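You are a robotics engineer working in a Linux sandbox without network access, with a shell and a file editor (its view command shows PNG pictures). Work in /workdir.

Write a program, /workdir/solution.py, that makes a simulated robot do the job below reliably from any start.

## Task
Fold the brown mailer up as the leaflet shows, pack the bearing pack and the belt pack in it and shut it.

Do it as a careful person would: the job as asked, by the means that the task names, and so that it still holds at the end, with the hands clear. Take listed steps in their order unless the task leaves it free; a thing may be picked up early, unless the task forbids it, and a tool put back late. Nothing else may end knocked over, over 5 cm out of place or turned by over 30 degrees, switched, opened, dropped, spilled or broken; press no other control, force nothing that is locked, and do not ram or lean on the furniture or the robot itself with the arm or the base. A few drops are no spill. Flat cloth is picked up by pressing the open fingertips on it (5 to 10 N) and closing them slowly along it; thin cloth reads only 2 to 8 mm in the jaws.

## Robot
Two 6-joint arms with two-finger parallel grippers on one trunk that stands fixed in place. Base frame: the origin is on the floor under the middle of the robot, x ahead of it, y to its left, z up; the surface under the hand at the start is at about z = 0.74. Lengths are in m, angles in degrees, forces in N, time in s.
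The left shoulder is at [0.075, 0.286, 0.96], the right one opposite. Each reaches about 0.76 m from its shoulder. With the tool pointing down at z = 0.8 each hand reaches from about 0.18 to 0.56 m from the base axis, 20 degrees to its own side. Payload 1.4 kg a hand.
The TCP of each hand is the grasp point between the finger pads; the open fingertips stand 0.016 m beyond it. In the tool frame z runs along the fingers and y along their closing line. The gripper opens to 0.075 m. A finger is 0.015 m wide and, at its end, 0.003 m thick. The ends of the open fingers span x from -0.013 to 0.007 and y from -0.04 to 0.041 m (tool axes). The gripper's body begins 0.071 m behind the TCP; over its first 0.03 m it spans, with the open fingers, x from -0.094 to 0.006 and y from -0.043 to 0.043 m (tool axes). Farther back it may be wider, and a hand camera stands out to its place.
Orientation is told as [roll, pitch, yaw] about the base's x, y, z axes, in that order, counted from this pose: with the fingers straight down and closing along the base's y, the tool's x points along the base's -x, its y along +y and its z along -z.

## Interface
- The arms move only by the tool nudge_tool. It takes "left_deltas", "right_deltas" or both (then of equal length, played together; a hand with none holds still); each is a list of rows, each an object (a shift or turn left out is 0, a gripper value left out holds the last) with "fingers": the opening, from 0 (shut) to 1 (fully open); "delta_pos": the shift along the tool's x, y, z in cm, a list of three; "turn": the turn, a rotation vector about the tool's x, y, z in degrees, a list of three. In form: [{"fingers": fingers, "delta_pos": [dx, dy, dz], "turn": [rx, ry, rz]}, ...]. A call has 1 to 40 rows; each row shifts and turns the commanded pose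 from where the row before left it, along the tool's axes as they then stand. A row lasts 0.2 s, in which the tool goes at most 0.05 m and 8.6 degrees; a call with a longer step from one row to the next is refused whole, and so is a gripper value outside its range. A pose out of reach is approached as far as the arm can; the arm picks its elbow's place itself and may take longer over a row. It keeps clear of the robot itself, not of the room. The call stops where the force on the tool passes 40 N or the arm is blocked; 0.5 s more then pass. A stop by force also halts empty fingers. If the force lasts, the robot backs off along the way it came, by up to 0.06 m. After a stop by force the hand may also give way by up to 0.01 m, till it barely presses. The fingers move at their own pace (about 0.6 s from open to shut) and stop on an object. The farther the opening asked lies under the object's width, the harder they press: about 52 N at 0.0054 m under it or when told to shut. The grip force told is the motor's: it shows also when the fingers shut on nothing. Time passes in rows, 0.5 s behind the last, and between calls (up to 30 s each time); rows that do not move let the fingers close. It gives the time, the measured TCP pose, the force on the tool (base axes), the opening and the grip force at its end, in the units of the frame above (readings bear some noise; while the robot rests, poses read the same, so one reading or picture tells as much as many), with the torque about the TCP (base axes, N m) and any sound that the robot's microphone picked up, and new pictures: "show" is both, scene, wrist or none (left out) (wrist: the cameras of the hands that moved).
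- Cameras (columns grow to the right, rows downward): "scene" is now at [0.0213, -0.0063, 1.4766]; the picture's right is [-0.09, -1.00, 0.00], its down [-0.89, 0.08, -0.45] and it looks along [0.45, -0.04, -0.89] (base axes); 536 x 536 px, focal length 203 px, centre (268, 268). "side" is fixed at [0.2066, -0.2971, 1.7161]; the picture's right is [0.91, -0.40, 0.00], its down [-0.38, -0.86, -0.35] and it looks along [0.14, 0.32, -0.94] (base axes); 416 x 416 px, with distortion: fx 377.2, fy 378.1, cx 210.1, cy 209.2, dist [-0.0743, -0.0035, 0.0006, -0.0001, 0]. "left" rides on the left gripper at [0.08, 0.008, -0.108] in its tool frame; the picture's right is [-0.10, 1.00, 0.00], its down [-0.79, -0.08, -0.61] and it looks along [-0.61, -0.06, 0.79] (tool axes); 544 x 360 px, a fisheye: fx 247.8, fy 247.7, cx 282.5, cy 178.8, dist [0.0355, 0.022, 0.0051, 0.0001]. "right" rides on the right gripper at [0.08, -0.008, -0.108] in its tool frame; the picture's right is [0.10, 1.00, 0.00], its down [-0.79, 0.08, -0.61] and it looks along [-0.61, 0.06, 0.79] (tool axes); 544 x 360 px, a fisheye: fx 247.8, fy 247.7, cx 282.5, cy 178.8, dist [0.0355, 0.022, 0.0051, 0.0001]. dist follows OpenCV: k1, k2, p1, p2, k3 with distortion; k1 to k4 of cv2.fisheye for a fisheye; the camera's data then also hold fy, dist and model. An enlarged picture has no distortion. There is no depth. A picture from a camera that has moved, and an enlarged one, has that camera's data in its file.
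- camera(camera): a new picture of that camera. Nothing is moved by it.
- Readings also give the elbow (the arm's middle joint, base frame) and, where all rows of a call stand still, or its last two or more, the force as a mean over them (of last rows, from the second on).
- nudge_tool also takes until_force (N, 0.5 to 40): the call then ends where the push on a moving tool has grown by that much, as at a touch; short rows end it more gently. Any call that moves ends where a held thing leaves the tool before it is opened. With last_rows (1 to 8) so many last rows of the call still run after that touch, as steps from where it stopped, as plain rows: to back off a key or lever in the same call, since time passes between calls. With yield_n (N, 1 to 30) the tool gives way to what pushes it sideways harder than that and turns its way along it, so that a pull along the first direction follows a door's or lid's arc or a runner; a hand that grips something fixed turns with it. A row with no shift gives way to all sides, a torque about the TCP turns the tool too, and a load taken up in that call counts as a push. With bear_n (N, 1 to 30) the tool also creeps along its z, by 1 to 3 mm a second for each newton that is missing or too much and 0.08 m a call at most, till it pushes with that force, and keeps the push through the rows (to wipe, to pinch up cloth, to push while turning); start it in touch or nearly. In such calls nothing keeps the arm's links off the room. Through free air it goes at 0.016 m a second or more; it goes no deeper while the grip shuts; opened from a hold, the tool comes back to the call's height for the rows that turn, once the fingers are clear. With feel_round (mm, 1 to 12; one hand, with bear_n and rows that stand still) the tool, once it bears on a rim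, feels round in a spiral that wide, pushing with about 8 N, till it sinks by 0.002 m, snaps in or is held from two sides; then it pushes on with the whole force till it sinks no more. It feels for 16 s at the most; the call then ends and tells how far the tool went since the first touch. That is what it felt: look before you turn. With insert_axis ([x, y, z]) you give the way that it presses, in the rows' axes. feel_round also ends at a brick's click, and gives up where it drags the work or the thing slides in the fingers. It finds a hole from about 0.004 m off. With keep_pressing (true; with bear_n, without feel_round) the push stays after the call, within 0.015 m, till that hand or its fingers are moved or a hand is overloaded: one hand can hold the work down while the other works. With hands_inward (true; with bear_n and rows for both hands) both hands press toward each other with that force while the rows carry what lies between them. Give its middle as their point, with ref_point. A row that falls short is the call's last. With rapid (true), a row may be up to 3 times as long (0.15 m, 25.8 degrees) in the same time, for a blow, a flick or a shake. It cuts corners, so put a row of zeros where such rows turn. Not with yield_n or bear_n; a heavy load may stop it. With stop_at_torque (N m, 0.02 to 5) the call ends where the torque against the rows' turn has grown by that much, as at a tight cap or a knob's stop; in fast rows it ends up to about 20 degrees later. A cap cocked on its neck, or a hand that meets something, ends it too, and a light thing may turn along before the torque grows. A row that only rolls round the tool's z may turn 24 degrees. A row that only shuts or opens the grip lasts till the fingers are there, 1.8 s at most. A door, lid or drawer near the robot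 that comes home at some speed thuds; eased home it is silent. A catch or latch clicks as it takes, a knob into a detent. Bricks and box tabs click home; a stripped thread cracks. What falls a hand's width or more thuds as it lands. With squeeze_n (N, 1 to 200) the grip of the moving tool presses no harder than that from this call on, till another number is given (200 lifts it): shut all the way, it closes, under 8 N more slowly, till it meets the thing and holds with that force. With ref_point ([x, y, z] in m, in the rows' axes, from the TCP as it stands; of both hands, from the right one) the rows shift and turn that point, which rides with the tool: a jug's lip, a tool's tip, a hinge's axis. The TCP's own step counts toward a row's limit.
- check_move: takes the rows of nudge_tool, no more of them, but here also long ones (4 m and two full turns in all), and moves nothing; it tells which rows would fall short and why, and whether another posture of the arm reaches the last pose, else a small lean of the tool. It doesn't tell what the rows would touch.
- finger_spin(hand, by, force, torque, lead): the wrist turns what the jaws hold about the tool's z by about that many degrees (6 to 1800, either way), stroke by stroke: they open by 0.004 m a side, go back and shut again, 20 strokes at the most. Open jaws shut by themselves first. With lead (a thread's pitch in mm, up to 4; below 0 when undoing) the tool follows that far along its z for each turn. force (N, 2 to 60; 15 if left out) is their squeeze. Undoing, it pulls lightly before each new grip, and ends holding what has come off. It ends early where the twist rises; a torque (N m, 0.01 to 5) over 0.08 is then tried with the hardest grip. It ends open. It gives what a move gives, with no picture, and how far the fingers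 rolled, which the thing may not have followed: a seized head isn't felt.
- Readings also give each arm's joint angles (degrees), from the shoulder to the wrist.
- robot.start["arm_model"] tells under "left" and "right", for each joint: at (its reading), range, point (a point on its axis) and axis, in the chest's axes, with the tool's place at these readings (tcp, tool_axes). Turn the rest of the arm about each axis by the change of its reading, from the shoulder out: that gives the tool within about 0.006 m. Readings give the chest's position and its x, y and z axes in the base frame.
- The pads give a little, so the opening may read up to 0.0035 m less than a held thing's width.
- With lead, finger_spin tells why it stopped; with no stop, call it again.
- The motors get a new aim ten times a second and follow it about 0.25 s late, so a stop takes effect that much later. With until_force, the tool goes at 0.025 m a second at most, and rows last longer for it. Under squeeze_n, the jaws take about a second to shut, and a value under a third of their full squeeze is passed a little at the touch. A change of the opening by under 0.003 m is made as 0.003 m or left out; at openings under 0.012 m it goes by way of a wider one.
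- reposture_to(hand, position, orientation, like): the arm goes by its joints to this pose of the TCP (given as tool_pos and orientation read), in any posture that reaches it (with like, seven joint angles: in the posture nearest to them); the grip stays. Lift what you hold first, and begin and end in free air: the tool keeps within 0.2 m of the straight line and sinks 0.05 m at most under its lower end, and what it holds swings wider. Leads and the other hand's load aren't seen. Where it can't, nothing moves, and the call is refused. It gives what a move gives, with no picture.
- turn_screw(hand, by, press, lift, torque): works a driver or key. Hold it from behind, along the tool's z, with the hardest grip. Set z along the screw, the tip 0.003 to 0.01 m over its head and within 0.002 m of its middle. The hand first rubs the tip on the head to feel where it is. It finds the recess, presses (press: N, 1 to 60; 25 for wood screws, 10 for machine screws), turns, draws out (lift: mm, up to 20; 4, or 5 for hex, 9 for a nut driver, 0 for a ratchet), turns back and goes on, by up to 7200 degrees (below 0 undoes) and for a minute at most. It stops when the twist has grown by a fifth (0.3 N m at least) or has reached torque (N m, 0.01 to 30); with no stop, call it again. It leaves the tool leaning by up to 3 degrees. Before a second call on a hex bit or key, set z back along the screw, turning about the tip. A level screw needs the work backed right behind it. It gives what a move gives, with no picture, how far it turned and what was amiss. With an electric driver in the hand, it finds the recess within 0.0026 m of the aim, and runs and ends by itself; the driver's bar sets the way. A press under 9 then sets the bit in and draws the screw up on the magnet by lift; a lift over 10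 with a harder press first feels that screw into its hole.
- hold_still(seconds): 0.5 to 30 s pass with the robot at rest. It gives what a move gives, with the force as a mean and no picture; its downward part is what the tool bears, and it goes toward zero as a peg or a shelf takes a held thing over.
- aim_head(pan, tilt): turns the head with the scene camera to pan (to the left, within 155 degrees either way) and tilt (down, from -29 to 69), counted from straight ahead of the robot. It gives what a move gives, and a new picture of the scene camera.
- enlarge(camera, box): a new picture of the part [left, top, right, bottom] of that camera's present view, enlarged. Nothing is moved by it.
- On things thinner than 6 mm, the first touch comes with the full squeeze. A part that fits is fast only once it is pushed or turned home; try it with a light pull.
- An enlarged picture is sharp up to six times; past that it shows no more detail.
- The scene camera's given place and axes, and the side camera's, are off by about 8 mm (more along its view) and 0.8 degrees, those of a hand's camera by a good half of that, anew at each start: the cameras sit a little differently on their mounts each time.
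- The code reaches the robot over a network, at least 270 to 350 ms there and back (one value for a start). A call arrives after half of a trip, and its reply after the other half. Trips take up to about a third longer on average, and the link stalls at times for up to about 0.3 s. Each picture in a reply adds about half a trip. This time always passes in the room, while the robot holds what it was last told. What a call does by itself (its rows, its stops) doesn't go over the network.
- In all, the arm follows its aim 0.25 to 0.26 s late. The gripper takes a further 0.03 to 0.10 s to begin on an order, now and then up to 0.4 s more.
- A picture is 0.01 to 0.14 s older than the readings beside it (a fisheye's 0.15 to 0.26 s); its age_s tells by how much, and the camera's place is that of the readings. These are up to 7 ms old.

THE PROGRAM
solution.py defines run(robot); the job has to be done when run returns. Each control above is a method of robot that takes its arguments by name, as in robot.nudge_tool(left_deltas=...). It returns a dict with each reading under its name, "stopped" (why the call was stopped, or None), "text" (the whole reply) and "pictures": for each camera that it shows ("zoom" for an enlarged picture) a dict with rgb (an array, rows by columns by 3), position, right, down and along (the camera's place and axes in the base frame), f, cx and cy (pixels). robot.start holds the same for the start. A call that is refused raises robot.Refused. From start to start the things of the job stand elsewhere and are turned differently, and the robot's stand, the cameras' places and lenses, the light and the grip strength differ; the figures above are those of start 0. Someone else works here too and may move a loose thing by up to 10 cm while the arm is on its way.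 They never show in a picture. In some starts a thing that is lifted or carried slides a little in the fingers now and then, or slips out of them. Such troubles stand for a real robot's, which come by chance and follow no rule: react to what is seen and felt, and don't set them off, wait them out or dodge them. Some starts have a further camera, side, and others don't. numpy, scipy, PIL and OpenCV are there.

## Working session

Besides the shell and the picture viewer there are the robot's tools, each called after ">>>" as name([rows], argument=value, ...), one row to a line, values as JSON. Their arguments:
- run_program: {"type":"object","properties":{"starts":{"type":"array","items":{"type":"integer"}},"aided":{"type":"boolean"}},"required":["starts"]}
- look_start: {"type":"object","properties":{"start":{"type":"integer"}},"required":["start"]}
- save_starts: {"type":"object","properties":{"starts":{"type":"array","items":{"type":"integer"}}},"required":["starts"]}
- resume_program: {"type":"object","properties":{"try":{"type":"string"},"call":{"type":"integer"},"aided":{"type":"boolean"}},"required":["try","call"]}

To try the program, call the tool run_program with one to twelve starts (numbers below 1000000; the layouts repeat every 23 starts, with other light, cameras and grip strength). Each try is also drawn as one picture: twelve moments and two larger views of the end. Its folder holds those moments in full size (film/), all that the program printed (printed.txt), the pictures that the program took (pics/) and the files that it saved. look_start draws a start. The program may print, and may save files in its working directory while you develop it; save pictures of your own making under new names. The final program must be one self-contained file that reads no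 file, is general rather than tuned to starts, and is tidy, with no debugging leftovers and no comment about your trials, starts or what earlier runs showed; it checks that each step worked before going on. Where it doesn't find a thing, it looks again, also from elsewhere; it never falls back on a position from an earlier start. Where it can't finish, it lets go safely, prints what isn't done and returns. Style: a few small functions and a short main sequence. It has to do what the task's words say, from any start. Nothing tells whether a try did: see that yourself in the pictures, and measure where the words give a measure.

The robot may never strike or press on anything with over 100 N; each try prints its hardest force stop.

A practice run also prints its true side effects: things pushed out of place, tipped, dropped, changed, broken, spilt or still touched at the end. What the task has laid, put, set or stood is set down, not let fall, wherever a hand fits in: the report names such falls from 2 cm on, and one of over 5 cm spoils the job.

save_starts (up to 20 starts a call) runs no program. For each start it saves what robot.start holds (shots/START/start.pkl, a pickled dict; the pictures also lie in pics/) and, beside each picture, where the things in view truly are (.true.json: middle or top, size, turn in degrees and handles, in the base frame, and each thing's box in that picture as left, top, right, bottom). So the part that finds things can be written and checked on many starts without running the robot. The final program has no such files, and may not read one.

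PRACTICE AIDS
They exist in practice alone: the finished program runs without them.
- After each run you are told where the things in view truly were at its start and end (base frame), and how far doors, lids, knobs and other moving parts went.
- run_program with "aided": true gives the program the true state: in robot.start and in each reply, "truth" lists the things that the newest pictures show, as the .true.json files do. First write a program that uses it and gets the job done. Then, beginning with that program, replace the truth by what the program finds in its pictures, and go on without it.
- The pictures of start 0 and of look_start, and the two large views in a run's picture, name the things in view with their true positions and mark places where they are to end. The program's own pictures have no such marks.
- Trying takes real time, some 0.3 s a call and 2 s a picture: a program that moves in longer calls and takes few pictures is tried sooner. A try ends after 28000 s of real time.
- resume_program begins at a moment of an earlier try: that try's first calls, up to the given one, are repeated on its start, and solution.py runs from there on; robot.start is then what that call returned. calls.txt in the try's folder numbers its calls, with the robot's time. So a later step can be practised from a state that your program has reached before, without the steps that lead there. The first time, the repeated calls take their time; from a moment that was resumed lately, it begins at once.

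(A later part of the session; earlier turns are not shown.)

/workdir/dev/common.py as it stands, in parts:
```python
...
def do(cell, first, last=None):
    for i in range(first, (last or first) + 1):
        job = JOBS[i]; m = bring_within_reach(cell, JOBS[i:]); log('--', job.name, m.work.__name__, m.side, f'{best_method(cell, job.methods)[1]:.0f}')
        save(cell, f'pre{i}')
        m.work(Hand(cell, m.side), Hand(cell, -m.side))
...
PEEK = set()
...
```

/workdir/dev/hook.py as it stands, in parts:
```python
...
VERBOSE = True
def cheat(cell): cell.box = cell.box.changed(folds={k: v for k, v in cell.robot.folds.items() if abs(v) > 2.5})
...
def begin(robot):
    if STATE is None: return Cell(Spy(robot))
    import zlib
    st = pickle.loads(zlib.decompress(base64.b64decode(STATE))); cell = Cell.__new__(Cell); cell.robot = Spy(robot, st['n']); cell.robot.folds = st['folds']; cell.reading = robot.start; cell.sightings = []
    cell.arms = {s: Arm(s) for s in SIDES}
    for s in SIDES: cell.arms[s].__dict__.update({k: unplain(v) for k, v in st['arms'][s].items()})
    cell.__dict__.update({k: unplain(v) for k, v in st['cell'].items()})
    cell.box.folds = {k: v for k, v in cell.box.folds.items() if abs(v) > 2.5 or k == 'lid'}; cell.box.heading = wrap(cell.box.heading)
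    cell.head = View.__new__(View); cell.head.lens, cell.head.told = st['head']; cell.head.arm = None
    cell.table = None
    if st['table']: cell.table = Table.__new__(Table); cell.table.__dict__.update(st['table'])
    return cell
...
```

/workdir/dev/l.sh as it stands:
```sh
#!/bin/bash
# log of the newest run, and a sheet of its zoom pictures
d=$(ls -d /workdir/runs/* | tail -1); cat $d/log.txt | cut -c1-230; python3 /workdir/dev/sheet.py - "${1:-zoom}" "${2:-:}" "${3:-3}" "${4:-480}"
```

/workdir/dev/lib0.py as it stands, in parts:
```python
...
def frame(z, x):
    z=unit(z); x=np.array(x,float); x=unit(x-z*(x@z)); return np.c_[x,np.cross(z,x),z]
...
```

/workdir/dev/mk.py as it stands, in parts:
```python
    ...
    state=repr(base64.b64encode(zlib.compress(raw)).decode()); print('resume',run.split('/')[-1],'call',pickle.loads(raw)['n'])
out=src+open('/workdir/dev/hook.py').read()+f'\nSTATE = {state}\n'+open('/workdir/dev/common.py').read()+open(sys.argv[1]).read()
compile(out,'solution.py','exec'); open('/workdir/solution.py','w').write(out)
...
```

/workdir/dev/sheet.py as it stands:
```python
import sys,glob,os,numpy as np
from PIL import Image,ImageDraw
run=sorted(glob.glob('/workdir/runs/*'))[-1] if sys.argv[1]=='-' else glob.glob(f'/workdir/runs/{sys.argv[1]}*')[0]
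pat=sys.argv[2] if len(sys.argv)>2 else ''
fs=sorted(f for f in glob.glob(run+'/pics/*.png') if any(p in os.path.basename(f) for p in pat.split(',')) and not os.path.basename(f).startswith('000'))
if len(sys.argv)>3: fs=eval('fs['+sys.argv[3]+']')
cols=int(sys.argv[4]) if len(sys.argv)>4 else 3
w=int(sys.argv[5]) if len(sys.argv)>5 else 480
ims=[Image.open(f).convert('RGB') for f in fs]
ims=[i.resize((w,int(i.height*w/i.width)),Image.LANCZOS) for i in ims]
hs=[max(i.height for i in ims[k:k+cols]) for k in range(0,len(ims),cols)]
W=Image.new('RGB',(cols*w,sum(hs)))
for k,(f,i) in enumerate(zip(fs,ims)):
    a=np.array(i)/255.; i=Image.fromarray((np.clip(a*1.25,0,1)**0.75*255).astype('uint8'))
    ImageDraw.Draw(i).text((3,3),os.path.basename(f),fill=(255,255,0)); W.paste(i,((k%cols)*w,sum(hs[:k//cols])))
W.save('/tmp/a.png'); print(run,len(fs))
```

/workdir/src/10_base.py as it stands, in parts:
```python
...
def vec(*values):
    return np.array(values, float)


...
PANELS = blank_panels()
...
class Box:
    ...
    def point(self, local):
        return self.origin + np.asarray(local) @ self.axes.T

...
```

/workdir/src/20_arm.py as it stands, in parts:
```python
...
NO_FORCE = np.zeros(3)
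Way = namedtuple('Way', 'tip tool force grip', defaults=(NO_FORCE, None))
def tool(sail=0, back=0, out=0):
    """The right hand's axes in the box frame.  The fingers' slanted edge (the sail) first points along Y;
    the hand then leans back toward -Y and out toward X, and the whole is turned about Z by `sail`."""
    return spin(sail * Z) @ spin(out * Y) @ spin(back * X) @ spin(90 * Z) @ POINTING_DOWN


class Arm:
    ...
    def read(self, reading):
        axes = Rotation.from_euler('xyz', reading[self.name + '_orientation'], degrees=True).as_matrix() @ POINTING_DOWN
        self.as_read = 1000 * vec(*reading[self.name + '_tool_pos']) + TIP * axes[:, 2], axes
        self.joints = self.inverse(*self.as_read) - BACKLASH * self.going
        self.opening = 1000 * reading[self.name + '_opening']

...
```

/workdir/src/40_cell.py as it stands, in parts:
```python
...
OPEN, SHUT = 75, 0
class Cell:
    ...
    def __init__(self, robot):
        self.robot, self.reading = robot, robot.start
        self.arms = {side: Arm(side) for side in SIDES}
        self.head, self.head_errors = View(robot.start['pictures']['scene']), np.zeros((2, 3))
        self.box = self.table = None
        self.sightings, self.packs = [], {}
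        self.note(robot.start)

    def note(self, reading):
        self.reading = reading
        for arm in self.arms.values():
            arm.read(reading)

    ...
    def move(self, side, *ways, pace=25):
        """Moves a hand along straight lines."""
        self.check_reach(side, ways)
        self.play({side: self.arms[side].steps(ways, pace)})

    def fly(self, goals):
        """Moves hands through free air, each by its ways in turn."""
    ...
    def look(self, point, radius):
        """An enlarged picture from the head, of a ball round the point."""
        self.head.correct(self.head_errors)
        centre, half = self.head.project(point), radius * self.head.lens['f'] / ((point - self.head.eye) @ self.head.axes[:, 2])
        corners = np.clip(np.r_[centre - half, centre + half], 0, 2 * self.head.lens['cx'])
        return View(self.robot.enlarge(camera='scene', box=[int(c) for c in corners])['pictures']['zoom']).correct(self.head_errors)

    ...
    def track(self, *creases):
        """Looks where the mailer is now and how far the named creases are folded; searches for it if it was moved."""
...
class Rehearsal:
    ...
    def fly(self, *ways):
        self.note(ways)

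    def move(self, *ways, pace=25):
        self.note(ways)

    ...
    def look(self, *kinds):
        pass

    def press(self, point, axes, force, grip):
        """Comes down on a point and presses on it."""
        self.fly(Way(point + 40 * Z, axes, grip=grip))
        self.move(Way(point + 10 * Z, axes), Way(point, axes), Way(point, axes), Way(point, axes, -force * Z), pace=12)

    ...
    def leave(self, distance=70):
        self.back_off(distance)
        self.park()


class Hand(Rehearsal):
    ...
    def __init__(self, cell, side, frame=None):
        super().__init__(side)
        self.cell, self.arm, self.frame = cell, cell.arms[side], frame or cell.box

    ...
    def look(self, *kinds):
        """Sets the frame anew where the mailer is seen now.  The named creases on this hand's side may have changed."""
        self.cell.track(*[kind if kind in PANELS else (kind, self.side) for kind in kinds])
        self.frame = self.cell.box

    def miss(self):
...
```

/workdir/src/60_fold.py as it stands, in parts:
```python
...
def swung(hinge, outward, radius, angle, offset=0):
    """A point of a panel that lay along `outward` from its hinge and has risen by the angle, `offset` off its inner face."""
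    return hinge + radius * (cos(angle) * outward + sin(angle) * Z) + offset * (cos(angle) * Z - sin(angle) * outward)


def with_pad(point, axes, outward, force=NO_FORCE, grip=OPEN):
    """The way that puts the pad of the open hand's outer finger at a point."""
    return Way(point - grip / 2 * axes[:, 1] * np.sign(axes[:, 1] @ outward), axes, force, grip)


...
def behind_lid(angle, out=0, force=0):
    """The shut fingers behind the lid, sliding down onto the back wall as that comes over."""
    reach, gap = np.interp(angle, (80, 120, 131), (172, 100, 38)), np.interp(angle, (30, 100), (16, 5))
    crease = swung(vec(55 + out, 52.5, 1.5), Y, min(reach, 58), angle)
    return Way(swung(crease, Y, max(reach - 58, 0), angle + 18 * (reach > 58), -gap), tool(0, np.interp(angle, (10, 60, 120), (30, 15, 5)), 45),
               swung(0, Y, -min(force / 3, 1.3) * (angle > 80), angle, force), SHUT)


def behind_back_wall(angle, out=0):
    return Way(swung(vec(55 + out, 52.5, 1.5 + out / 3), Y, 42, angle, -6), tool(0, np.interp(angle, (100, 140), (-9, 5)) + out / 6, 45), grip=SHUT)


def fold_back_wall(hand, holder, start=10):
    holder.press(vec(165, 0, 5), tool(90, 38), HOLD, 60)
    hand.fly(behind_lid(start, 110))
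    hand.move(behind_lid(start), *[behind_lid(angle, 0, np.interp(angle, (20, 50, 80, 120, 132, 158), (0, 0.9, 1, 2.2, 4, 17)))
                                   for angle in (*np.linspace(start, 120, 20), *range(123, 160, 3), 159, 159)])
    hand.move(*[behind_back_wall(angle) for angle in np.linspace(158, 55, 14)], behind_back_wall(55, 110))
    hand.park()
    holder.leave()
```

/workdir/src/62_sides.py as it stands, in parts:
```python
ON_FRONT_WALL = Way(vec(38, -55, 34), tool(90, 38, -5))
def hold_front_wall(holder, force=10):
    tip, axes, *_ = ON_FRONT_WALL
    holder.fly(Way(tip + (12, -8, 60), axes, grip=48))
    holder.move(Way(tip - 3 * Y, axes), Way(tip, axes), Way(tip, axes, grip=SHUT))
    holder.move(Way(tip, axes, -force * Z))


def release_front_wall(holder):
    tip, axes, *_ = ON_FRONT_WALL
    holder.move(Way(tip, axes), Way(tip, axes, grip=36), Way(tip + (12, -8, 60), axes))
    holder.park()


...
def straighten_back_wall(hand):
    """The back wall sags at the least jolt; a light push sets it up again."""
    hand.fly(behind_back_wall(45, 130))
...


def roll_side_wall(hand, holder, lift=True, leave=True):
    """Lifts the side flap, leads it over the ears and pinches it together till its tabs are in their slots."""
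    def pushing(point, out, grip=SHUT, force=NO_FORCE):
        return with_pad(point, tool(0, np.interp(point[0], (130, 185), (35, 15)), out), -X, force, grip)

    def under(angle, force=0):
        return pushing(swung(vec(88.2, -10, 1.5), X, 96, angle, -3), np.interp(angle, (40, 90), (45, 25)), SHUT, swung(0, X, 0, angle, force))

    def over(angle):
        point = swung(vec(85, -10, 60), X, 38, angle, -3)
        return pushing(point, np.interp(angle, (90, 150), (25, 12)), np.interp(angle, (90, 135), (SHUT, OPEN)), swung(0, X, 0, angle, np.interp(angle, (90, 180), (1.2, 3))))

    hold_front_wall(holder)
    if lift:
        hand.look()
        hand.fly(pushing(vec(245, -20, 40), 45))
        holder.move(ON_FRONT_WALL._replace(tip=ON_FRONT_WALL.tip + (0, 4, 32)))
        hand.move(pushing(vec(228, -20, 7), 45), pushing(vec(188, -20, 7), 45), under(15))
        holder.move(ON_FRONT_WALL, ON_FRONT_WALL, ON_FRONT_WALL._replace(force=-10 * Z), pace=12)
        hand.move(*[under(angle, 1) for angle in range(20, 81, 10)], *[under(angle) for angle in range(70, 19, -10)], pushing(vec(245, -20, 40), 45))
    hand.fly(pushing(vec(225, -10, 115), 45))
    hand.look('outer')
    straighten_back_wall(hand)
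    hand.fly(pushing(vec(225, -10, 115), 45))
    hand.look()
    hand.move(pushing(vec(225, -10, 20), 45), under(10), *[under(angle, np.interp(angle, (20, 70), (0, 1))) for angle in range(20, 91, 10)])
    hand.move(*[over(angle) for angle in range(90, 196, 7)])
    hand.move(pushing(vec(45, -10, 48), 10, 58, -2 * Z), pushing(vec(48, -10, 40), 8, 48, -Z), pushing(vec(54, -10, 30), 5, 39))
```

>>> resume_program(try="053_start0", call=127, aided=true)

```text
start 0: the program ran to its end; ended at 559 s after 87 calls; force stops 0; side effects: spares box front is still touched; spares box left side is still touched; spares box left inner is still touched; picture: runs/058_start0/film.png
truly, at the start (base frame, m): brown mailer middle [0.391, -0.078, 0.741], turned -73.0 degrees; bearing pack middle [0.341, 0.198, 0.748], turned -30.0 degrees; brown mailer inside top [0.395, -0.077, 0.743], turned -73.0 degrees; belt pack middle [0.318, -0.303, 0.748], turned -83.0 degrees; brown mailer right front ear middle [0.347, -0.205, 0.741], turned to -0.0 degrees (shut 90.0, open 0.0); brown mailer left front ear middle [0.283, 0.001, 0.741], turned to -0.0 degrees (shut 90.0, open 0.0); brown mailer left inner wall middle [0.337, 0.095, 0.741], turned to 0.0 degrees (shut 90.0, open 0.0); brown mailer left wall top middle [0.347, 0.065, 0.741], turned to 0.0 degrees (shut 90.0, open 0.0); brown mailer right outer wall middle [0.426, -0.19, 0.741], turned to -0.0 degrees (shut 90.0, open 0.0); brown mailer right wall top middle [0.436, -0.221, 0.741], turned to 0.0 degrees (shut 90.0, open 0.0); brown mailer left outer wall middle [0.356, 0.034, 0.741], turned to -0.0 degrees (shut 90.0, open 0.0); brown mailer front wall middle [0.314, -0.102, 0.741], turned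 to 0.0 degrees (shut 90.0, open 0.0); brown mailer right inner wall middle [0.445, -0.252, 0.741], turned to 0.0 degrees (shut 90.0, open 0.0); brown mailer left back ear middle [0.436, 0.049, 0.741], turned to 0.0 degrees (shut 90.0, open 0.0); brown mailer right back ear middle [0.5, -0.157, 0.741], turned to 0.0 degrees (shut 90.0, open 0.0); brown mailer back wall middle [0.469, -0.054, 0.741], turned to -0.0 degrees (shut 90.0, open 0.0)
truly, at the end (base frame, m): brown mailer middle [0.378, 0.073, 0.741], turned -90.0 degrees; bearing pack middle [0.301, 0.347, 0.748], turned 11.0 degrees; brown mailer inside top [0.382, 0.073, 0.743], turned -90.0 degrees; belt pack middle [0.671, -0.308, 0.748], turned -1.0 degrees; brown mailer left front ear middle [0.346, 0.158, 0.771], turned to 89.5 degrees (shut 90.0, open 0.0); brown mailer left outer wall middle [0.378, 0.161, 0.771], turned to 89.7 degrees (shut 90.0, open 0.0); brown mailer left inner wall middle [0.378, 0.155, 0.772], turned to 100.0 degrees (shut 90.0, open 0.0); brown mailer left wall top middle [0.378, 0.158, 0.8], turned to 80.5 degrees (shut 90.0, open 0.0); brown mailer right front ear middle [0.346, -0.014, 0.771], turned to 84.2 degrees (shut 90.0, open 0.0); brown mailer front wall middle [0.323, 0.073, 0.77], turned to 85.2 degrees (shut 90.0, open 0.0); brown mailer left back ear middle [0.409, 0.158, 0.77], turned to 89.5 degrees (shut 90.0, open 0.0); brown mailer right outer wall middle [0.378, -0.045, 0.742], turned to 0.9 degrees (shut 90.0, open 0.0); brown mailer right back ear middle [0.41, -0.016, 0.77], turned to 80.5 degrees (shut 90.0, open 0.0); brown mailer left lid wing middle [0.425, 0.171, 0.85], turned to 0.1 degrees (shut 90.0, open 0.0); brown mailer right wall top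 middle [0.379, -0.077, 0.742], turned to -0.6 degrees (shut 90.0, open 0.0); brown mailer back wall middle [0.432, 0.073, 0.771], turned to 86.6 degrees (shut 90.0, open 0.0)
truly, parts that move: brown mailer right front ear turns from 90 (shut) to 0 (open) degrees: -0 at the start, -35.3 to 159.7 on the way, 84.2 at the end; brown mailer left front ear turns from 90 (shut) to 0 (open) degrees: -0 at the start, -35.3 to 160.8 on the way, 89.5 at the end; brown mailer left inner wall turns from 90 (shut) to 0 (open) degrees: 0 at the start, 0 to 109.1 on the way, 100 at the end; brown mailer left wall top turns from 90 (shut) to 0 (open) degrees: 0 at the start, -0.1 to 95.2 on the way, 80.5 at the end; brown mailer right outer wall turns from 90 (shut) to 0 (open) degrees: -0 at the start, -0 to 0.9 on the way, 0.9 at the end; brown mailer right wall top turns from 90 (shut) to 0 (open) degrees: 0 at the start, -0.7 to 0 on the way, -0.6 at the end; brown mailer left outer wall turns from 90 (shut) to 0 (open) degrees: -0 at the start, -0 to 90 on the way, 89.7 at the end; brown mailer front wall turns from 90 (shut) to 0 (open) degrees: 0 at the start, 0 to 86.4 on the way, 85.2 at the end
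```

```bash
cd /workdir; dev/l.sh zoom -12: 4 400
```

```text
  [128] TRUE [0.419, 0.026, 0.742] 21.0 tilt 0 front=84 frontEL=-35 frontER=-35
  seen [420.4  20.3 740.3] 20.4 
-- fold the back wall up fold_back_wall -1 7
== checkpoint pre4 call 128 t 0
  [138] TRUE lid=14 backEL=-14
  seen [420.3  20.5 740.3] 20.4 lid=16 back=85 front=78
== checkpoint j4 call 138 t 347
  goal [377.8  67.8 740.3] -0 4
  [145] TRUE [0.381, 0.075, 0.741] 0.0 tilt 0 
  seen [382.8  69.3 740.3] -0.2 front=84
-- fold two ears in fold_ears 1 20
== checkpoint pre5 call 145 t 368
  [149] TRUE [0.378, 0.074, 0.742] 0.0 tilt 0 back=81 front=86
  seen [380.3  68.8 740.3] 0.0 back=80
  [162] TRUE [0.379, 0.074, 0.741] 1.0 tilt 0 front=84
  seen [380.5  68.8 740.3] 0.0 back=72 frontER=85 backER=82
== checkpoint j5 call 162 t 428
-- fold two ears in fold_ears -1 15
== checkpoint pre6 call 162 t 428
  [166] TRUE [0.376, 0.075, 0.742] 1.0 tilt 0 back=72 backER=81 frontER=84
  seen [378.   69.9 740.3] 0.4 back=71
  [179] TRUE [0.377, 0.076, 0.741] 1.0 tilt 0 backEL=83 frontEL=85
  seen [378.8  70.1 740.3] 0.5 frontEL=88 backEL=84
== checkpoint j6 call 179 t 489
180 495s r aim [ 50. -63.  94.] err [-3.2 -0.4 -1. ] F [ 4. -5.  1.] o 48.4 
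181 498s r aim [ 38. -55.  34.] err [ 8.3 -1.1 -4. ] F [ 4. -3.  2.] o 2.4 g 52
182 500s r aim [ 38. -55.  34.] err [ 9.  -3.9 -6.4] F [-1.  1. 13.] o 2.4 g 52
  [183] TRUE [0.374, 0.076, 0.742] 1.0 tilt 0 back=70 front=86
  seen [375.6  71.  740.3] 0.8 
184 504s l aim [-245.  -20.   40.] err [-0.8 -1.5 -2.2] F [ 3. -4.  2.] o 0.0 
185 506s r aim [ 39. -48.  66.] err [-0.   0.7  1.8] F [-1. -1. -3.] o 2.4 g 52
  [186] TRUE [0.377, 0.084, 0.761] 1.0 tilt 20 back=70 front=65
187 508s l aim [-182.  -10.   23.] err [-1.7 -1.8 -1.7] F [-7.  3. -2.] o 0.0 
  [188] TRUE [0.38, 0.067, 0.758] 0.0 tilt 16 back=70 front=70 innerL=7 outerL=9 rimL=7
189 511s r aim [ 39. -52.  34.] err [11.6 -1.4 -7.6] F [ 1.  2. 16.] o 2.4 g 52
  [190] TRUE [0.381, 0.07, 0.742] -1.0 tilt 0 back=70 front=85 innerL=8 outerL=15 rimL=10
191 519s l aim [-245.  -20.   40.] err [ 0.5 -0.1  0.9] F [ 5. -4.  2.] o 0.0 
  [192] TRUE [0.38, 0.07, 0.742] -1.0 tilt 0 back=70 innerL=1 outerL=33 rimL=1
193 521s l aim [-225.  -10.  115.] err [-2.2  2.2  5.8] F [-2.  1. -1.] o 0.0 
  [194] TRUE [0.38, 0.071, 0.742] -1.0 tilt 0 back=70
  seen [381.8  64.6 740.3] -0.9 outerL=34
195 525s l aim [-185.   86.   70.] err [ 2.1 -2.  -0.5] F [ 1. -8.  1.] o 0.0 
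196 530s l aim [-185.   82.   76.] err [-1.1 -3.6 -2.4] F [-3.  7. -2.] o 0.0 
197 532s l aim [-225.  -10.  115.] err [-1.8 -0.6 -2.8] F [-3.  6. -2.] o 0.0 
  [198] TRUE [0.38, 0.071, 0.742] 0.0 tilt 0 back=86
  seen [381.7  65.  740.3] -0.8 back=87
199 539s l aim [-91. -10.  97.] err [1.5 0.7 0.5] F [-2.  0. -5.] o 0.0 
  [200] TRUE backEL=90 frontEL=90 innerL=4 outerL=90 rimL=5
201 544s l aim [-84. -10.  45.] err [-5.9 -8.5 -7.9] F [-0.  1.  7.] o 74.8 
  [202] TRUE back=85 innerL=23 outerL=88 rimL=95
203 547s l aim [-73. -10.  28.] err [-0.3 -0.3  1. ] F [-4. -5.  5.] o 39.2 
  [204] TRUE [0.38, 0.072, 0.741] 0.0 tilt 0 back=85 innerL=43
== checkpoint loose call 204 t 547
205 548s l aim [-75. -10.  24.] err [-3.3  0.4  1.2] F [-5. -5.  3.] o 29.2 
  [206] TRUE [0.38, 0.072, 0.742] 0.0 tilt 0 back=85 innerL=57
  !! 207 stopped in row 2 (left hand): the held thing left the tool; the commanded pose is now the measured one ['stopped in row 2 (left hand): the held thing left the tool; the commanded pose is now the measured one']
207 551s l aim [-80. -10.  24.] err [-3.5  0.8  1.9] F [-0.  0. -0.] o 20.0 
  [208] TRUE [0.38, 0.072, 0.741] 0.0 tilt 0 back=85 innerL=89 rimL=76
  !! 209 stopped in row 2 (left hand): the held thing left the tool; the commanded pose is now the measured one ['stopped in row 2 (left hand): the held thing left the tool; the commanded pose is now the measured one']
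209 554s l aim [-83. -10.  24.] err [-2.6  1.   1.5] F [ 0.  0. -0.] o 12.8 
  [210] TRUE [0.381, 0.071, 0.742] 0.0 tilt 0 back=85 innerL=109 outerL=90 rimL=70
== checkpoint snug call 210 t 554
211 556s l aim [-85. -10.  24.] err [-2.   0.5  1.2] F [ 3.  4. -3.] o 12.8 
  [212] TRUE back=85 innerL=105 rimL=75
  !! 213 None ['heard: click, click']
213 558s l aim [-85. -10.  24.] err [ -4.2 -14.   -6.9] F [1. 1. 4.] o 8.8 g 52
  [214] TRUE [0.378, 0.073, 0.742] 0.0 tilt 0 back=86 innerL=100 rimL=80
/workdir/runs/058_start0 12
```

View /tmp/a.png

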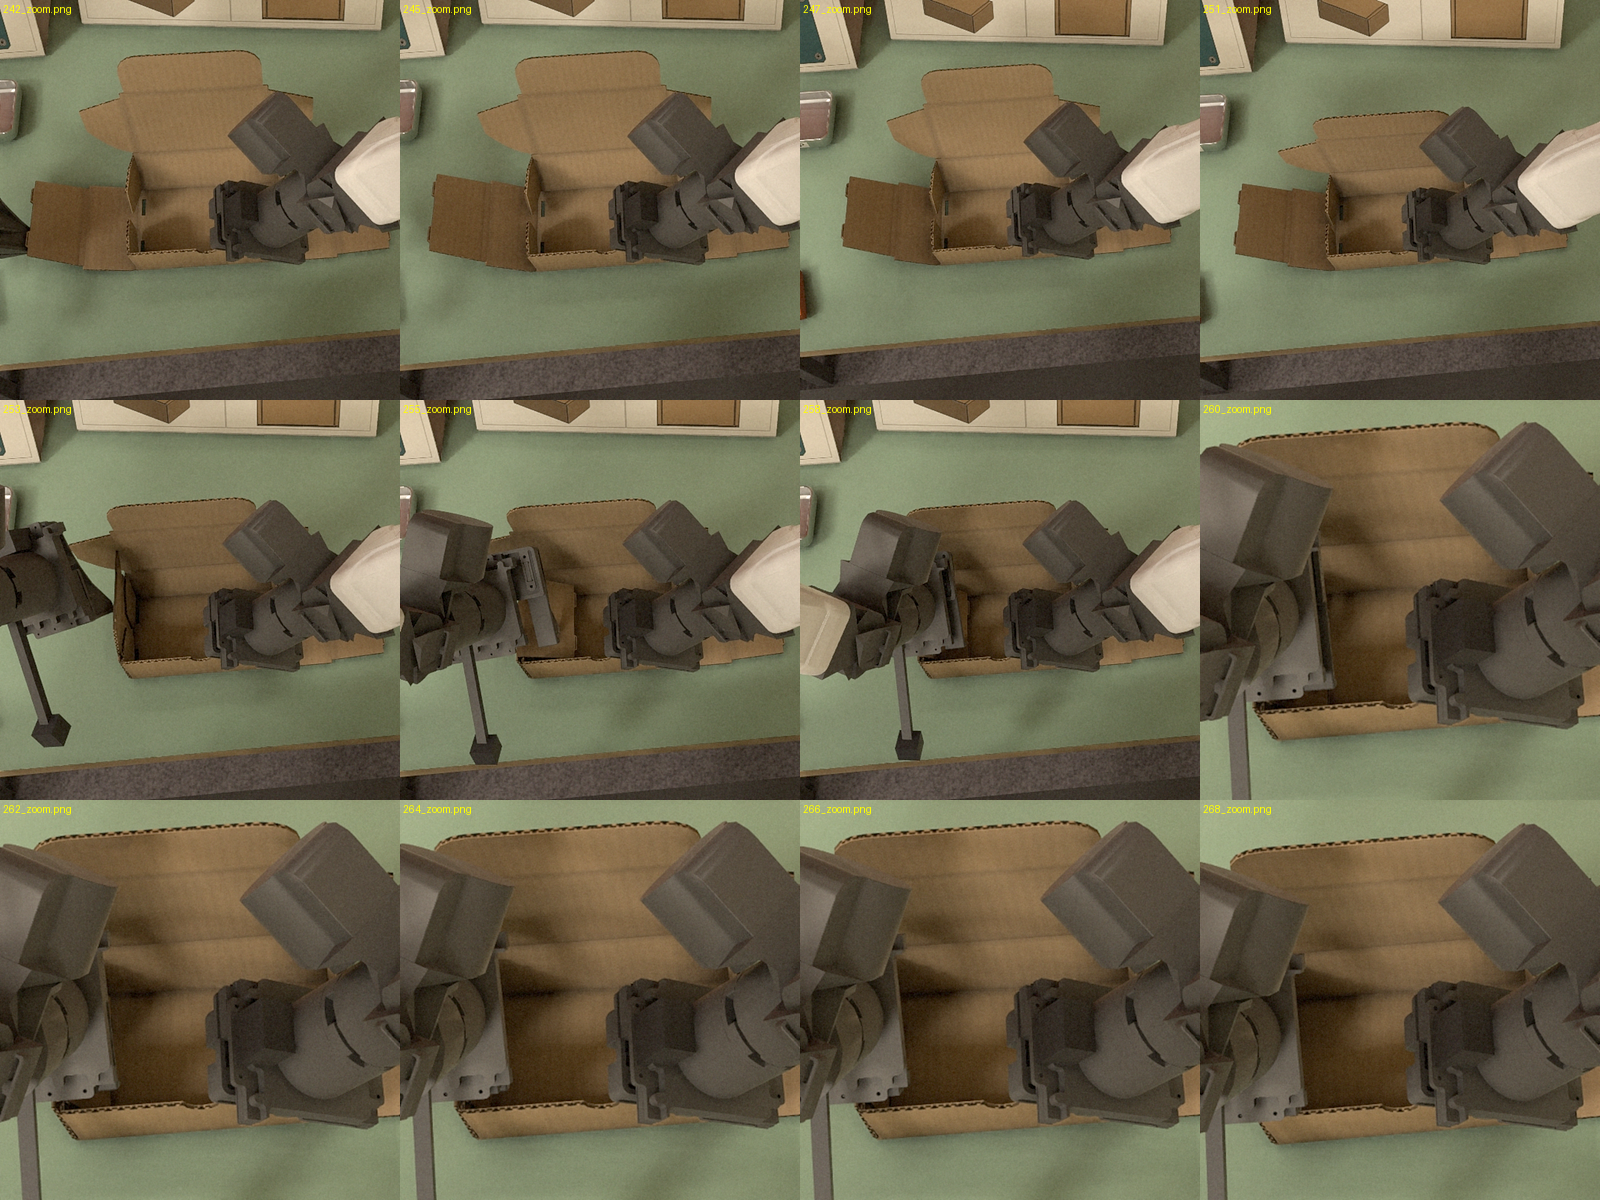

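```bash
cd /workdir
python3 - <<'E'
p='src/62_sides.py'; s=open(p).read()
i=s.index("def roll_side_wall")
s=s[:i]+'''def pushing(point, out, grip=SHUT, force=NO_FORCE):
    """The pad that lies toward the box's middle at a point."""
    return with_pad(point, tool(0, np.interp(point[0], (130, 185), (35, 15)), out), -X, force, grip)


def under_side_flap(angle, force=0):
    return pushing(swung(vec(88.2, -10, 1.5), X, 96, angle, -3), np.interp(angle, (40, 90), (45, 25)), SHUT, swung(0, X, 0, angle, force))


def over_side_flap(angle):
    return pushing(swung(vec(85, -10, 60), X, 38, angle, -3), np.interp(angle, (90, 150), (25, 12)), np.interp(angle, (90, 135), (SHUT, OPEN)),
                   swung(0, X, 0, angle, np.interp(angle, (90, 180), (1.2, 3))))


ABOVE_SIDE_FLAP = pushing(vec(225, -10, 115), 45)


def lift_side_flap(hand, holder):
    """The holder tips the mailer up, so that a finger gets under the flap and can bend it up."""
    hand.look()
    hand.fly(pushing(vec(245, -20, 40), 45))
    holder.move(ON_FRONT_WALL._replace(tip=ON_FRONT_WALL.tip + (0, 4, 32)))
    hand.move(pushing(vec(228, -20, 7), 45), pushing(vec(188, -20, 7), 45), under_side_flap(15))
    holder.move(ON_FRONT_WALL, ON_FRONT_WALL, ON_FRONT_WALL._replace(force=-10 * Z), pace=12)
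    hand.move(*[under_side_flap(angle, 1) for angle in range(20, 81, 10)], *[under_side_flap(angle) for angle in range(70, 19, -10)],
              pushing(vec(245, -20, 40), 45), ABOVE_SIDE_FLAP)


def pinch_side_wall(hand):
    """Squeezes the rolled wall together and draws it down, till its tabs click."""
    def astride(grip, force=0):
        return Way(vec(min(90 - grip / 2, 85), -8, 25), tool(0, 35), -force * Z, grip)

    hand.move(astride(30), astride(20), astride(13))
    for force in (6, 9, 12):
        hand.move(astride(13, force / 2), astride(SHUT, force), astride(SHUT, force))
        if hand.heard('click'):
            break
        hand.move(astride(13))
    hand.move(astride(SHUT), astride(40))


def roll_side_wall(hand, holder):
    """Lifts the side flap, leads it over the ears and pinches it together."""
    hold_front_wall(holder)
    lift_side_flap(hand, holder)
    hand.look('outer')
    if hand.fold('back') < 84:
        straighten_back_wall(hand)
        hand.fly(ABOVE_SIDE_FLAP)
    hand.move(pushing(vec(225, -10, 20), 45), under_side_flap(10),
              *[under_side_flap(angle, np.interp(angle, (20, 70), (0, 1))) for angle in range(20, 91, 10)],
              *[over_side_flap(angle) for angle in range(90, 196, 7)],
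              pushing(vec(45, -10, 48), 10, 58, -2 * Z), pushing(vec(48, -10, 40), 8, 48, -Z), pushing(vec(54, -10, 30), 5, 39))
    pinch_side_wall(hand)
    hand.leave(90)
    release_front_wall(holder)

'''
open(p,'w').write(s)
p='src/40_cell.py'; s=open(p).read()
s=s.replace("""    def press(self, point, axes, force, grip):""","""    def fold(self, kind):
        return 0

    def heard(self, sound):
        return True

    def press(self, point, axes, force, grip):""")
s=s.replace("""        self.cell.track(*[kind if kind in PANELS else (kind, self.side) for kind in kinds])
        self.frame = self.cell.box
""","""        self.cell.track(*map(self.crease, kinds))
        self.frame = self.cell.box

    def crease(self, kind):
        return kind if kind in PANELS else (kind, self.side)

    def fold(self, kind):
        return self.frame.folds.get(self.crease(kind), 0)

    def heard(self, sound):
        \"\"\"Whether a sound was heard since this hand began its work.\"\"\"
        return any(sound in text for text in self.cell.sounds[self.sounds_before:])
""")
s=s.replace("self.cell, self.arm, self.frame = cell, cell.arms[side], frame or cell.box","self.cell, self.arm, self.frame, self.sounds_before = cell, cell.arms[side], frame or cell.box, len(cell.sounds)")
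s=s.replace("self.sightings, self.packs = [], {}","self.sightings, self.sounds, self.packs = [], [], {}")
s=s.replace("""        self.reading = reading
""","""        self.reading = reading
        self.sounds += re.findall('heard: (.*)', reading['text'])
""")
open(p,'w').write(s)
p='dev/hook.py'; s=open(p).read()
s=s.replace("cell.reading = robot.start; cell.sightings = []","cell.reading = robot.start; cell.sightings = []; cell.sounds = []")
open(p,'w').write(s)
p='src/60_fold.py'; s=open(p).read()
s=s.replace("""tool(0, np.interp(angle, (10, 60, 120), (30, 15, 5)), 45),
               swung(0, Y, -min(force / 3, 1.3) * (angle > 80), angle, force), SHUT)""","""
               tool(0, np.interp(angle, (10, 60, 120), (30, 15, 5)), np.interp(angle, (130, 150), (45, 22))),
               swung(0, Y, -min(force / 3, 0.4 + force / 5) * (angle > 80), angle, force), SHUT)""").replace("-gap), \n","-gap),\n")
s=s.replace("(0, 0.9, 1, 2.2, 4, 17)","(0, 0.9, 1, 2.2, 4, 22)")
s=s.replace("+ out / 6, 45), grip=SHUT)","+ out / 6, np.interp(angle, (130, 150), (45, 22))), grip=SHUT)")
open(p,'w').write(s)
E
cat > dev/x.py <<'E'
def run(robot):
    cell = begin(robot); cheat(cell); cell.track()
    PEEK.add('fold_back_wall'); do(cell, 4)
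    global VERBOSE; VERBOSE = False
    do(cell, 5, 6); PEEK.add('pinch_side_wall'); do(cell, 7, 8)
E
python3 dev/mk.py dev/x.py 053 pre4
```

```text
resume 053_start0 call 127
dry run: worst margin 11 ('right', array([208.,  -0.,  60.])) lowest body [25, 'left', array([-188.,  -20.,    7.])]
```

```bash
cd /workdir; ls; wc -l src/*.py; cat dev/x.py; cat dev/common.py; cat dev/l.sh
```

```text
dev
pics
runs
shots
solution.py
src
start0
  172 src/10_base.py
  157 src/20_arm.py
  241 src/30_vision.py
  200 src/40_cell.py
  127 src/45_table.py
   99 src/47_plan.py
   58 src/50_setup.py
  104 src/60_fold.py
  104 src/62_sides.py
   94 src/70_packs.py
   20 src/80_jobs.py
 1376 total
def run(robot):
    cell = begin(robot); cheat(cell); cell.track()
    PEEK.add('fold_back_wall'); do(cell, 4)
    global VERBOSE; VERBOSE = False
    do(cell, 5, 6); PEEK.add('pinch_side_wall'); do(cell, 7, 8)
def J(cell, s):
    a = cell.arms[s]; p, ax = a.command
    log('     q-aim', a.joints - a.solve(a.aim), 'told-q', a.inverse(p + TIP * ax[:, 2], ax) - a.joints, 'lag', a.going * a.lag(a.joints))
_best_place = best_place
def best_place(cell, jobs):
    goal, count = _best_place(cell, jobs); log('  goal', goal.origin, f'{wrap(goal.heading):.0f}', count); return goal, count
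_drag = drag
def drag(cell, side, path):
    global VERBOSE
    v, VERBOSE = VERBOSE, False; log('  drag', side, np.round(path[0]), np.round(path[-1])); _drag(cell, side, path); VERBOSE = v
def do(cell, first, last=None):
    for i in range(first, (last or first) + 1):
        job = JOBS[i]; m = bring_within_reach(cell, JOBS[i:]); log('--', job.name, m.work.__name__, m.side, f'{best_method(cell, job.methods)[1]:.0f}')
        save(cell, f'pre{i}')
        m.work(Hand(cell, m.side), Hand(cell, -m.side))
        cell.box = cell.box.changed(folds=job.folds); cell.track(*job.folds); save(cell, f'j{i}')
PEEK = set()
_hmove = Hand.move
def hmove(self, *ways, **kw):
    _hmove(self, *ways, **kw)
    import sys
    if sys._getframe(1).f_code.co_name in PEEK: shot(self.cell, *PEEK_AT)
Hand.move = hmove
PEEK_AT = ((0, 20, 40), 230)
#!/bin/bash
# log of the newest run, and a sheet of its zoom pictures
d=$(ls -d /workdir/runs/* | tail -1); cat $d/log.txt | cut -c1-230; python3 /workdir/dev/sheet.py - "${1:-zoom}" "${2:-:}" "${3:-3}" "${4:-480}"
```

>>> resume_program(try="053_start0", call=127, aided=true)

```text
start 0: the program crashed; ended at 525 s after 65 calls; force stops 0; side effects: spares box front is still touched; picture: runs/059_start0/film.png
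truly, at the start (base frame, m): brown mailer middle [0.391, -0.078, 0.741], turned -73.0 degrees; bearing pack middle [0.341, 0.198, 0.748], turned -30.0 degrees; brown mailer inside top [0.395, -0.077, 0.743], turned -73.0 degrees; belt pack middle [0.318, -0.303, 0.748], turned -83.0 degrees; brown mailer right front ear middle [0.347, -0.205, 0.741], turned to -0.0 degrees (shut 90.0, open 0.0); brown mailer left front ear middle [0.283, 0.001, 0.741], turned to -0.0 degrees (shut 90.0, open 0.0); brown mailer left inner wall middle [0.337, 0.095, 0.741], turned to 0.0 degrees (shut 90.0, open 0.0); brown mailer left wall top middle [0.347, 0.065, 0.741], turned to 0.0 degrees (shut 90.0, open 0.0); brown mailer right outer wall middle [0.426, -0.19, 0.741], turned to -0.0 degrees (shut 90.0, open 0.0); brown mailer right wall top middle [0.436, -0.221, 0.741], turned to 0.0 degrees (shut 90.0, open 0.0); brown mailer left outer wall middle [0.356, 0.034, 0.741], turned to -0.0 degrees (shut 90.0, open 0.0); brown mailer front wall middle [0.314, -0.102, 0.741], turned to 0.0 degrees (shut 90.0, open 0.0); brown mailer right inner wall middle [0.445, -0.252, 0.741], turned to 0.0 degrees (shut 90.0, open 0.0); brown mailer left back ear middle [0.436, 0.049, 0.741], turned to 0.0 degrees (shut 90.0, open 0.0); brown mailer right back ear middle [0.5, -0.157, 0.741], turned to 0.0 degrees (shut 90.0, open 0.0); brown mailer back wall middle [0.469, -0.054, 0.741], turned to -0.0 degrees (shut 90.0, open 0.0)
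truly, at the end (base frame, m): brown mailer middle [0.418, 0.058, 0.742], turned -88.0 degrees; bearing pack middle [0.301, 0.347, 0.748], turned 11.0 degrees; brown mailer inside top [0.422, 0.058, 0.743], turned -88.0 degrees; belt pack middle [0.671, -0.308, 0.748], turned -1.0 degrees; brown mailer left front ear middle [0.382, 0.144, 0.771], turned to 83.1 degrees (shut 90.0, open 0.0); brown mailer front wall middle [0.362, 0.056, 0.77], turned to 84.6 degrees (shut 90.0, open 0.0); brown mailer right inner wall middle [0.424, -0.109, 0.792], turned to 1.4 degrees (shut 90.0, open 0.0); brown mailer left outer wall middle [0.413, 0.175, 0.742], turned to 0.1 degrees (shut 90.0, open 0.0); brown mailer right lid wing middle [0.492, -0.037, 0.849], turned to 0.0 degrees (shut 90.0, open 0.0); brown mailer right back ear middle [0.49, -0.045, 0.767], turned to -27.7 degrees (shut 90.0, open 0.0); brown mailer right wall top middle [0.423, -0.083, 0.774], turned to 1.3 degrees (shut 90.0, open 0.0); brown mailer left wall top middle [0.412, 0.208, 0.742], turned to -0.1 degrees (shut 90.0, open 0.0); brown mailer back wall middle [0.476, 0.06, 0.77], turned to 79.0 degrees (shut 90.0, open 0.0); brown mailer right outer wall middle [0.422, -0.055, 0.757], turned to 31.8 degrees (shut 90.0, open 0.0); brown mailer left back ear middle [0.482, 0.166, 0.767], turned to -27.9 degrees (shut 90.0, open 0.0); brown mailer right front ear middle [0.389, -0.031, 0.771], turned to 83.0 degrees (shut 90.0, open 0.0)
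truly, parts that move: brown mailer right front ear turns from 90 (shut) to 0 (open) degrees: -0 at the start, -35.3 to 158.1 on the way, 83 at the end; brown mailer left front ear turns from 90 (shut) to 0 (open) degrees: -0 at the start, -35.3 to 157.6 on the way, 83.1 at the end; brown mailer left inner wall turns from 90 (shut) to 0 (open) degrees: 0 at the start, 0 to 0.2 on the way, 0.1 at the end; brown mailer left wall top turns from 90 (shut) to 0 (open) degrees: 0 at the start, -0.1 to 0 on the way, -0.1 at the end; brown mailer right outer wall turns from 90 (shut) to 0 (open) degrees: -0 at the start, -0 to 31.8 on the way, 31.8 at the end; brown mailer right wall top turns from 90 (shut) to 0 (open) degrees: 0 at the start, -0.7 to 7.3 on the way, 1.3 at the end; brown mailer left outer wall turns from 90 (shut) to 0 (open) degrees: -0 at the start, -0 to 0.1 on the way, 0.1 at the end; brown mailer front wall turns from 90 (shut) to 0 (open) degrees: 0 at the start, 0 to 86.7 on the way, 84.6 at the end
Traceback (most recent call last):
  File "solution.py", line 1474, in run
    do(cell, 5, 6); PEEK.add('pinch_side_wall'); do(cell, 7, 8)
                                                 ~~^^^^^^^^^^^^
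  File "solution.py", line 1460, in do
    m.work(Hand(cell, m.side), Hand(cell, -m.side))
    ~~~~~~^^^^^^^^^^^^^^^^^^^^^^^^^^^^^^^^^^^^^^^^^
  File "solution.py", line 1253, in roll_side_wall
    straighten_back_wall(hand)
    ~~~~~~~~~~~~~~~~~~~~^^^^^^
  File "solution.py", line 1202, in straighten_back_wall
    hand.move(*[behind_back_wall(angle) for angle in (45, 70, 85, 95, 102, 102, 90, 75, 55)], behind_back_wall(55, 130))
    ~~~~~~~~~^^^^^^^^^^^^^^^^^^^^^^^^^^^^^^^^^^^^^^^^^^^^^^^^^^^^^^^^^^^^^^^^^^^^^^^^^^^^^^^^^^^^^^^^^^^^^^^^^^^^^^^^^^^
  File "solution.py", line 1465, in hmove
    _hmove(self, *ways, **kw)
    ~~~~~~^^^^^^^^^^^^^^^^^^^
  File "solution.py", line 748, in move
    self.cell.move(self.side, *self.placed(ways), pace=pace)
    ~~~~~~~~~~~~~~^^^^^^^^^^^^^^^^^^^^^^^^^^^^^^^^^^^^^^^^^^
  File "solution.py", line 618, in move
    self.check_reach(side, ways)
    ~~~~~~~~~~~~~~~~^^^^^^^^^^^^
  File "solution.py", line 614, in check_reach
    raise Failed(f'the {self.arms[side].name} hand cannot reach its work')
<run_path>.Failed: the right hand cannot reach its work
```

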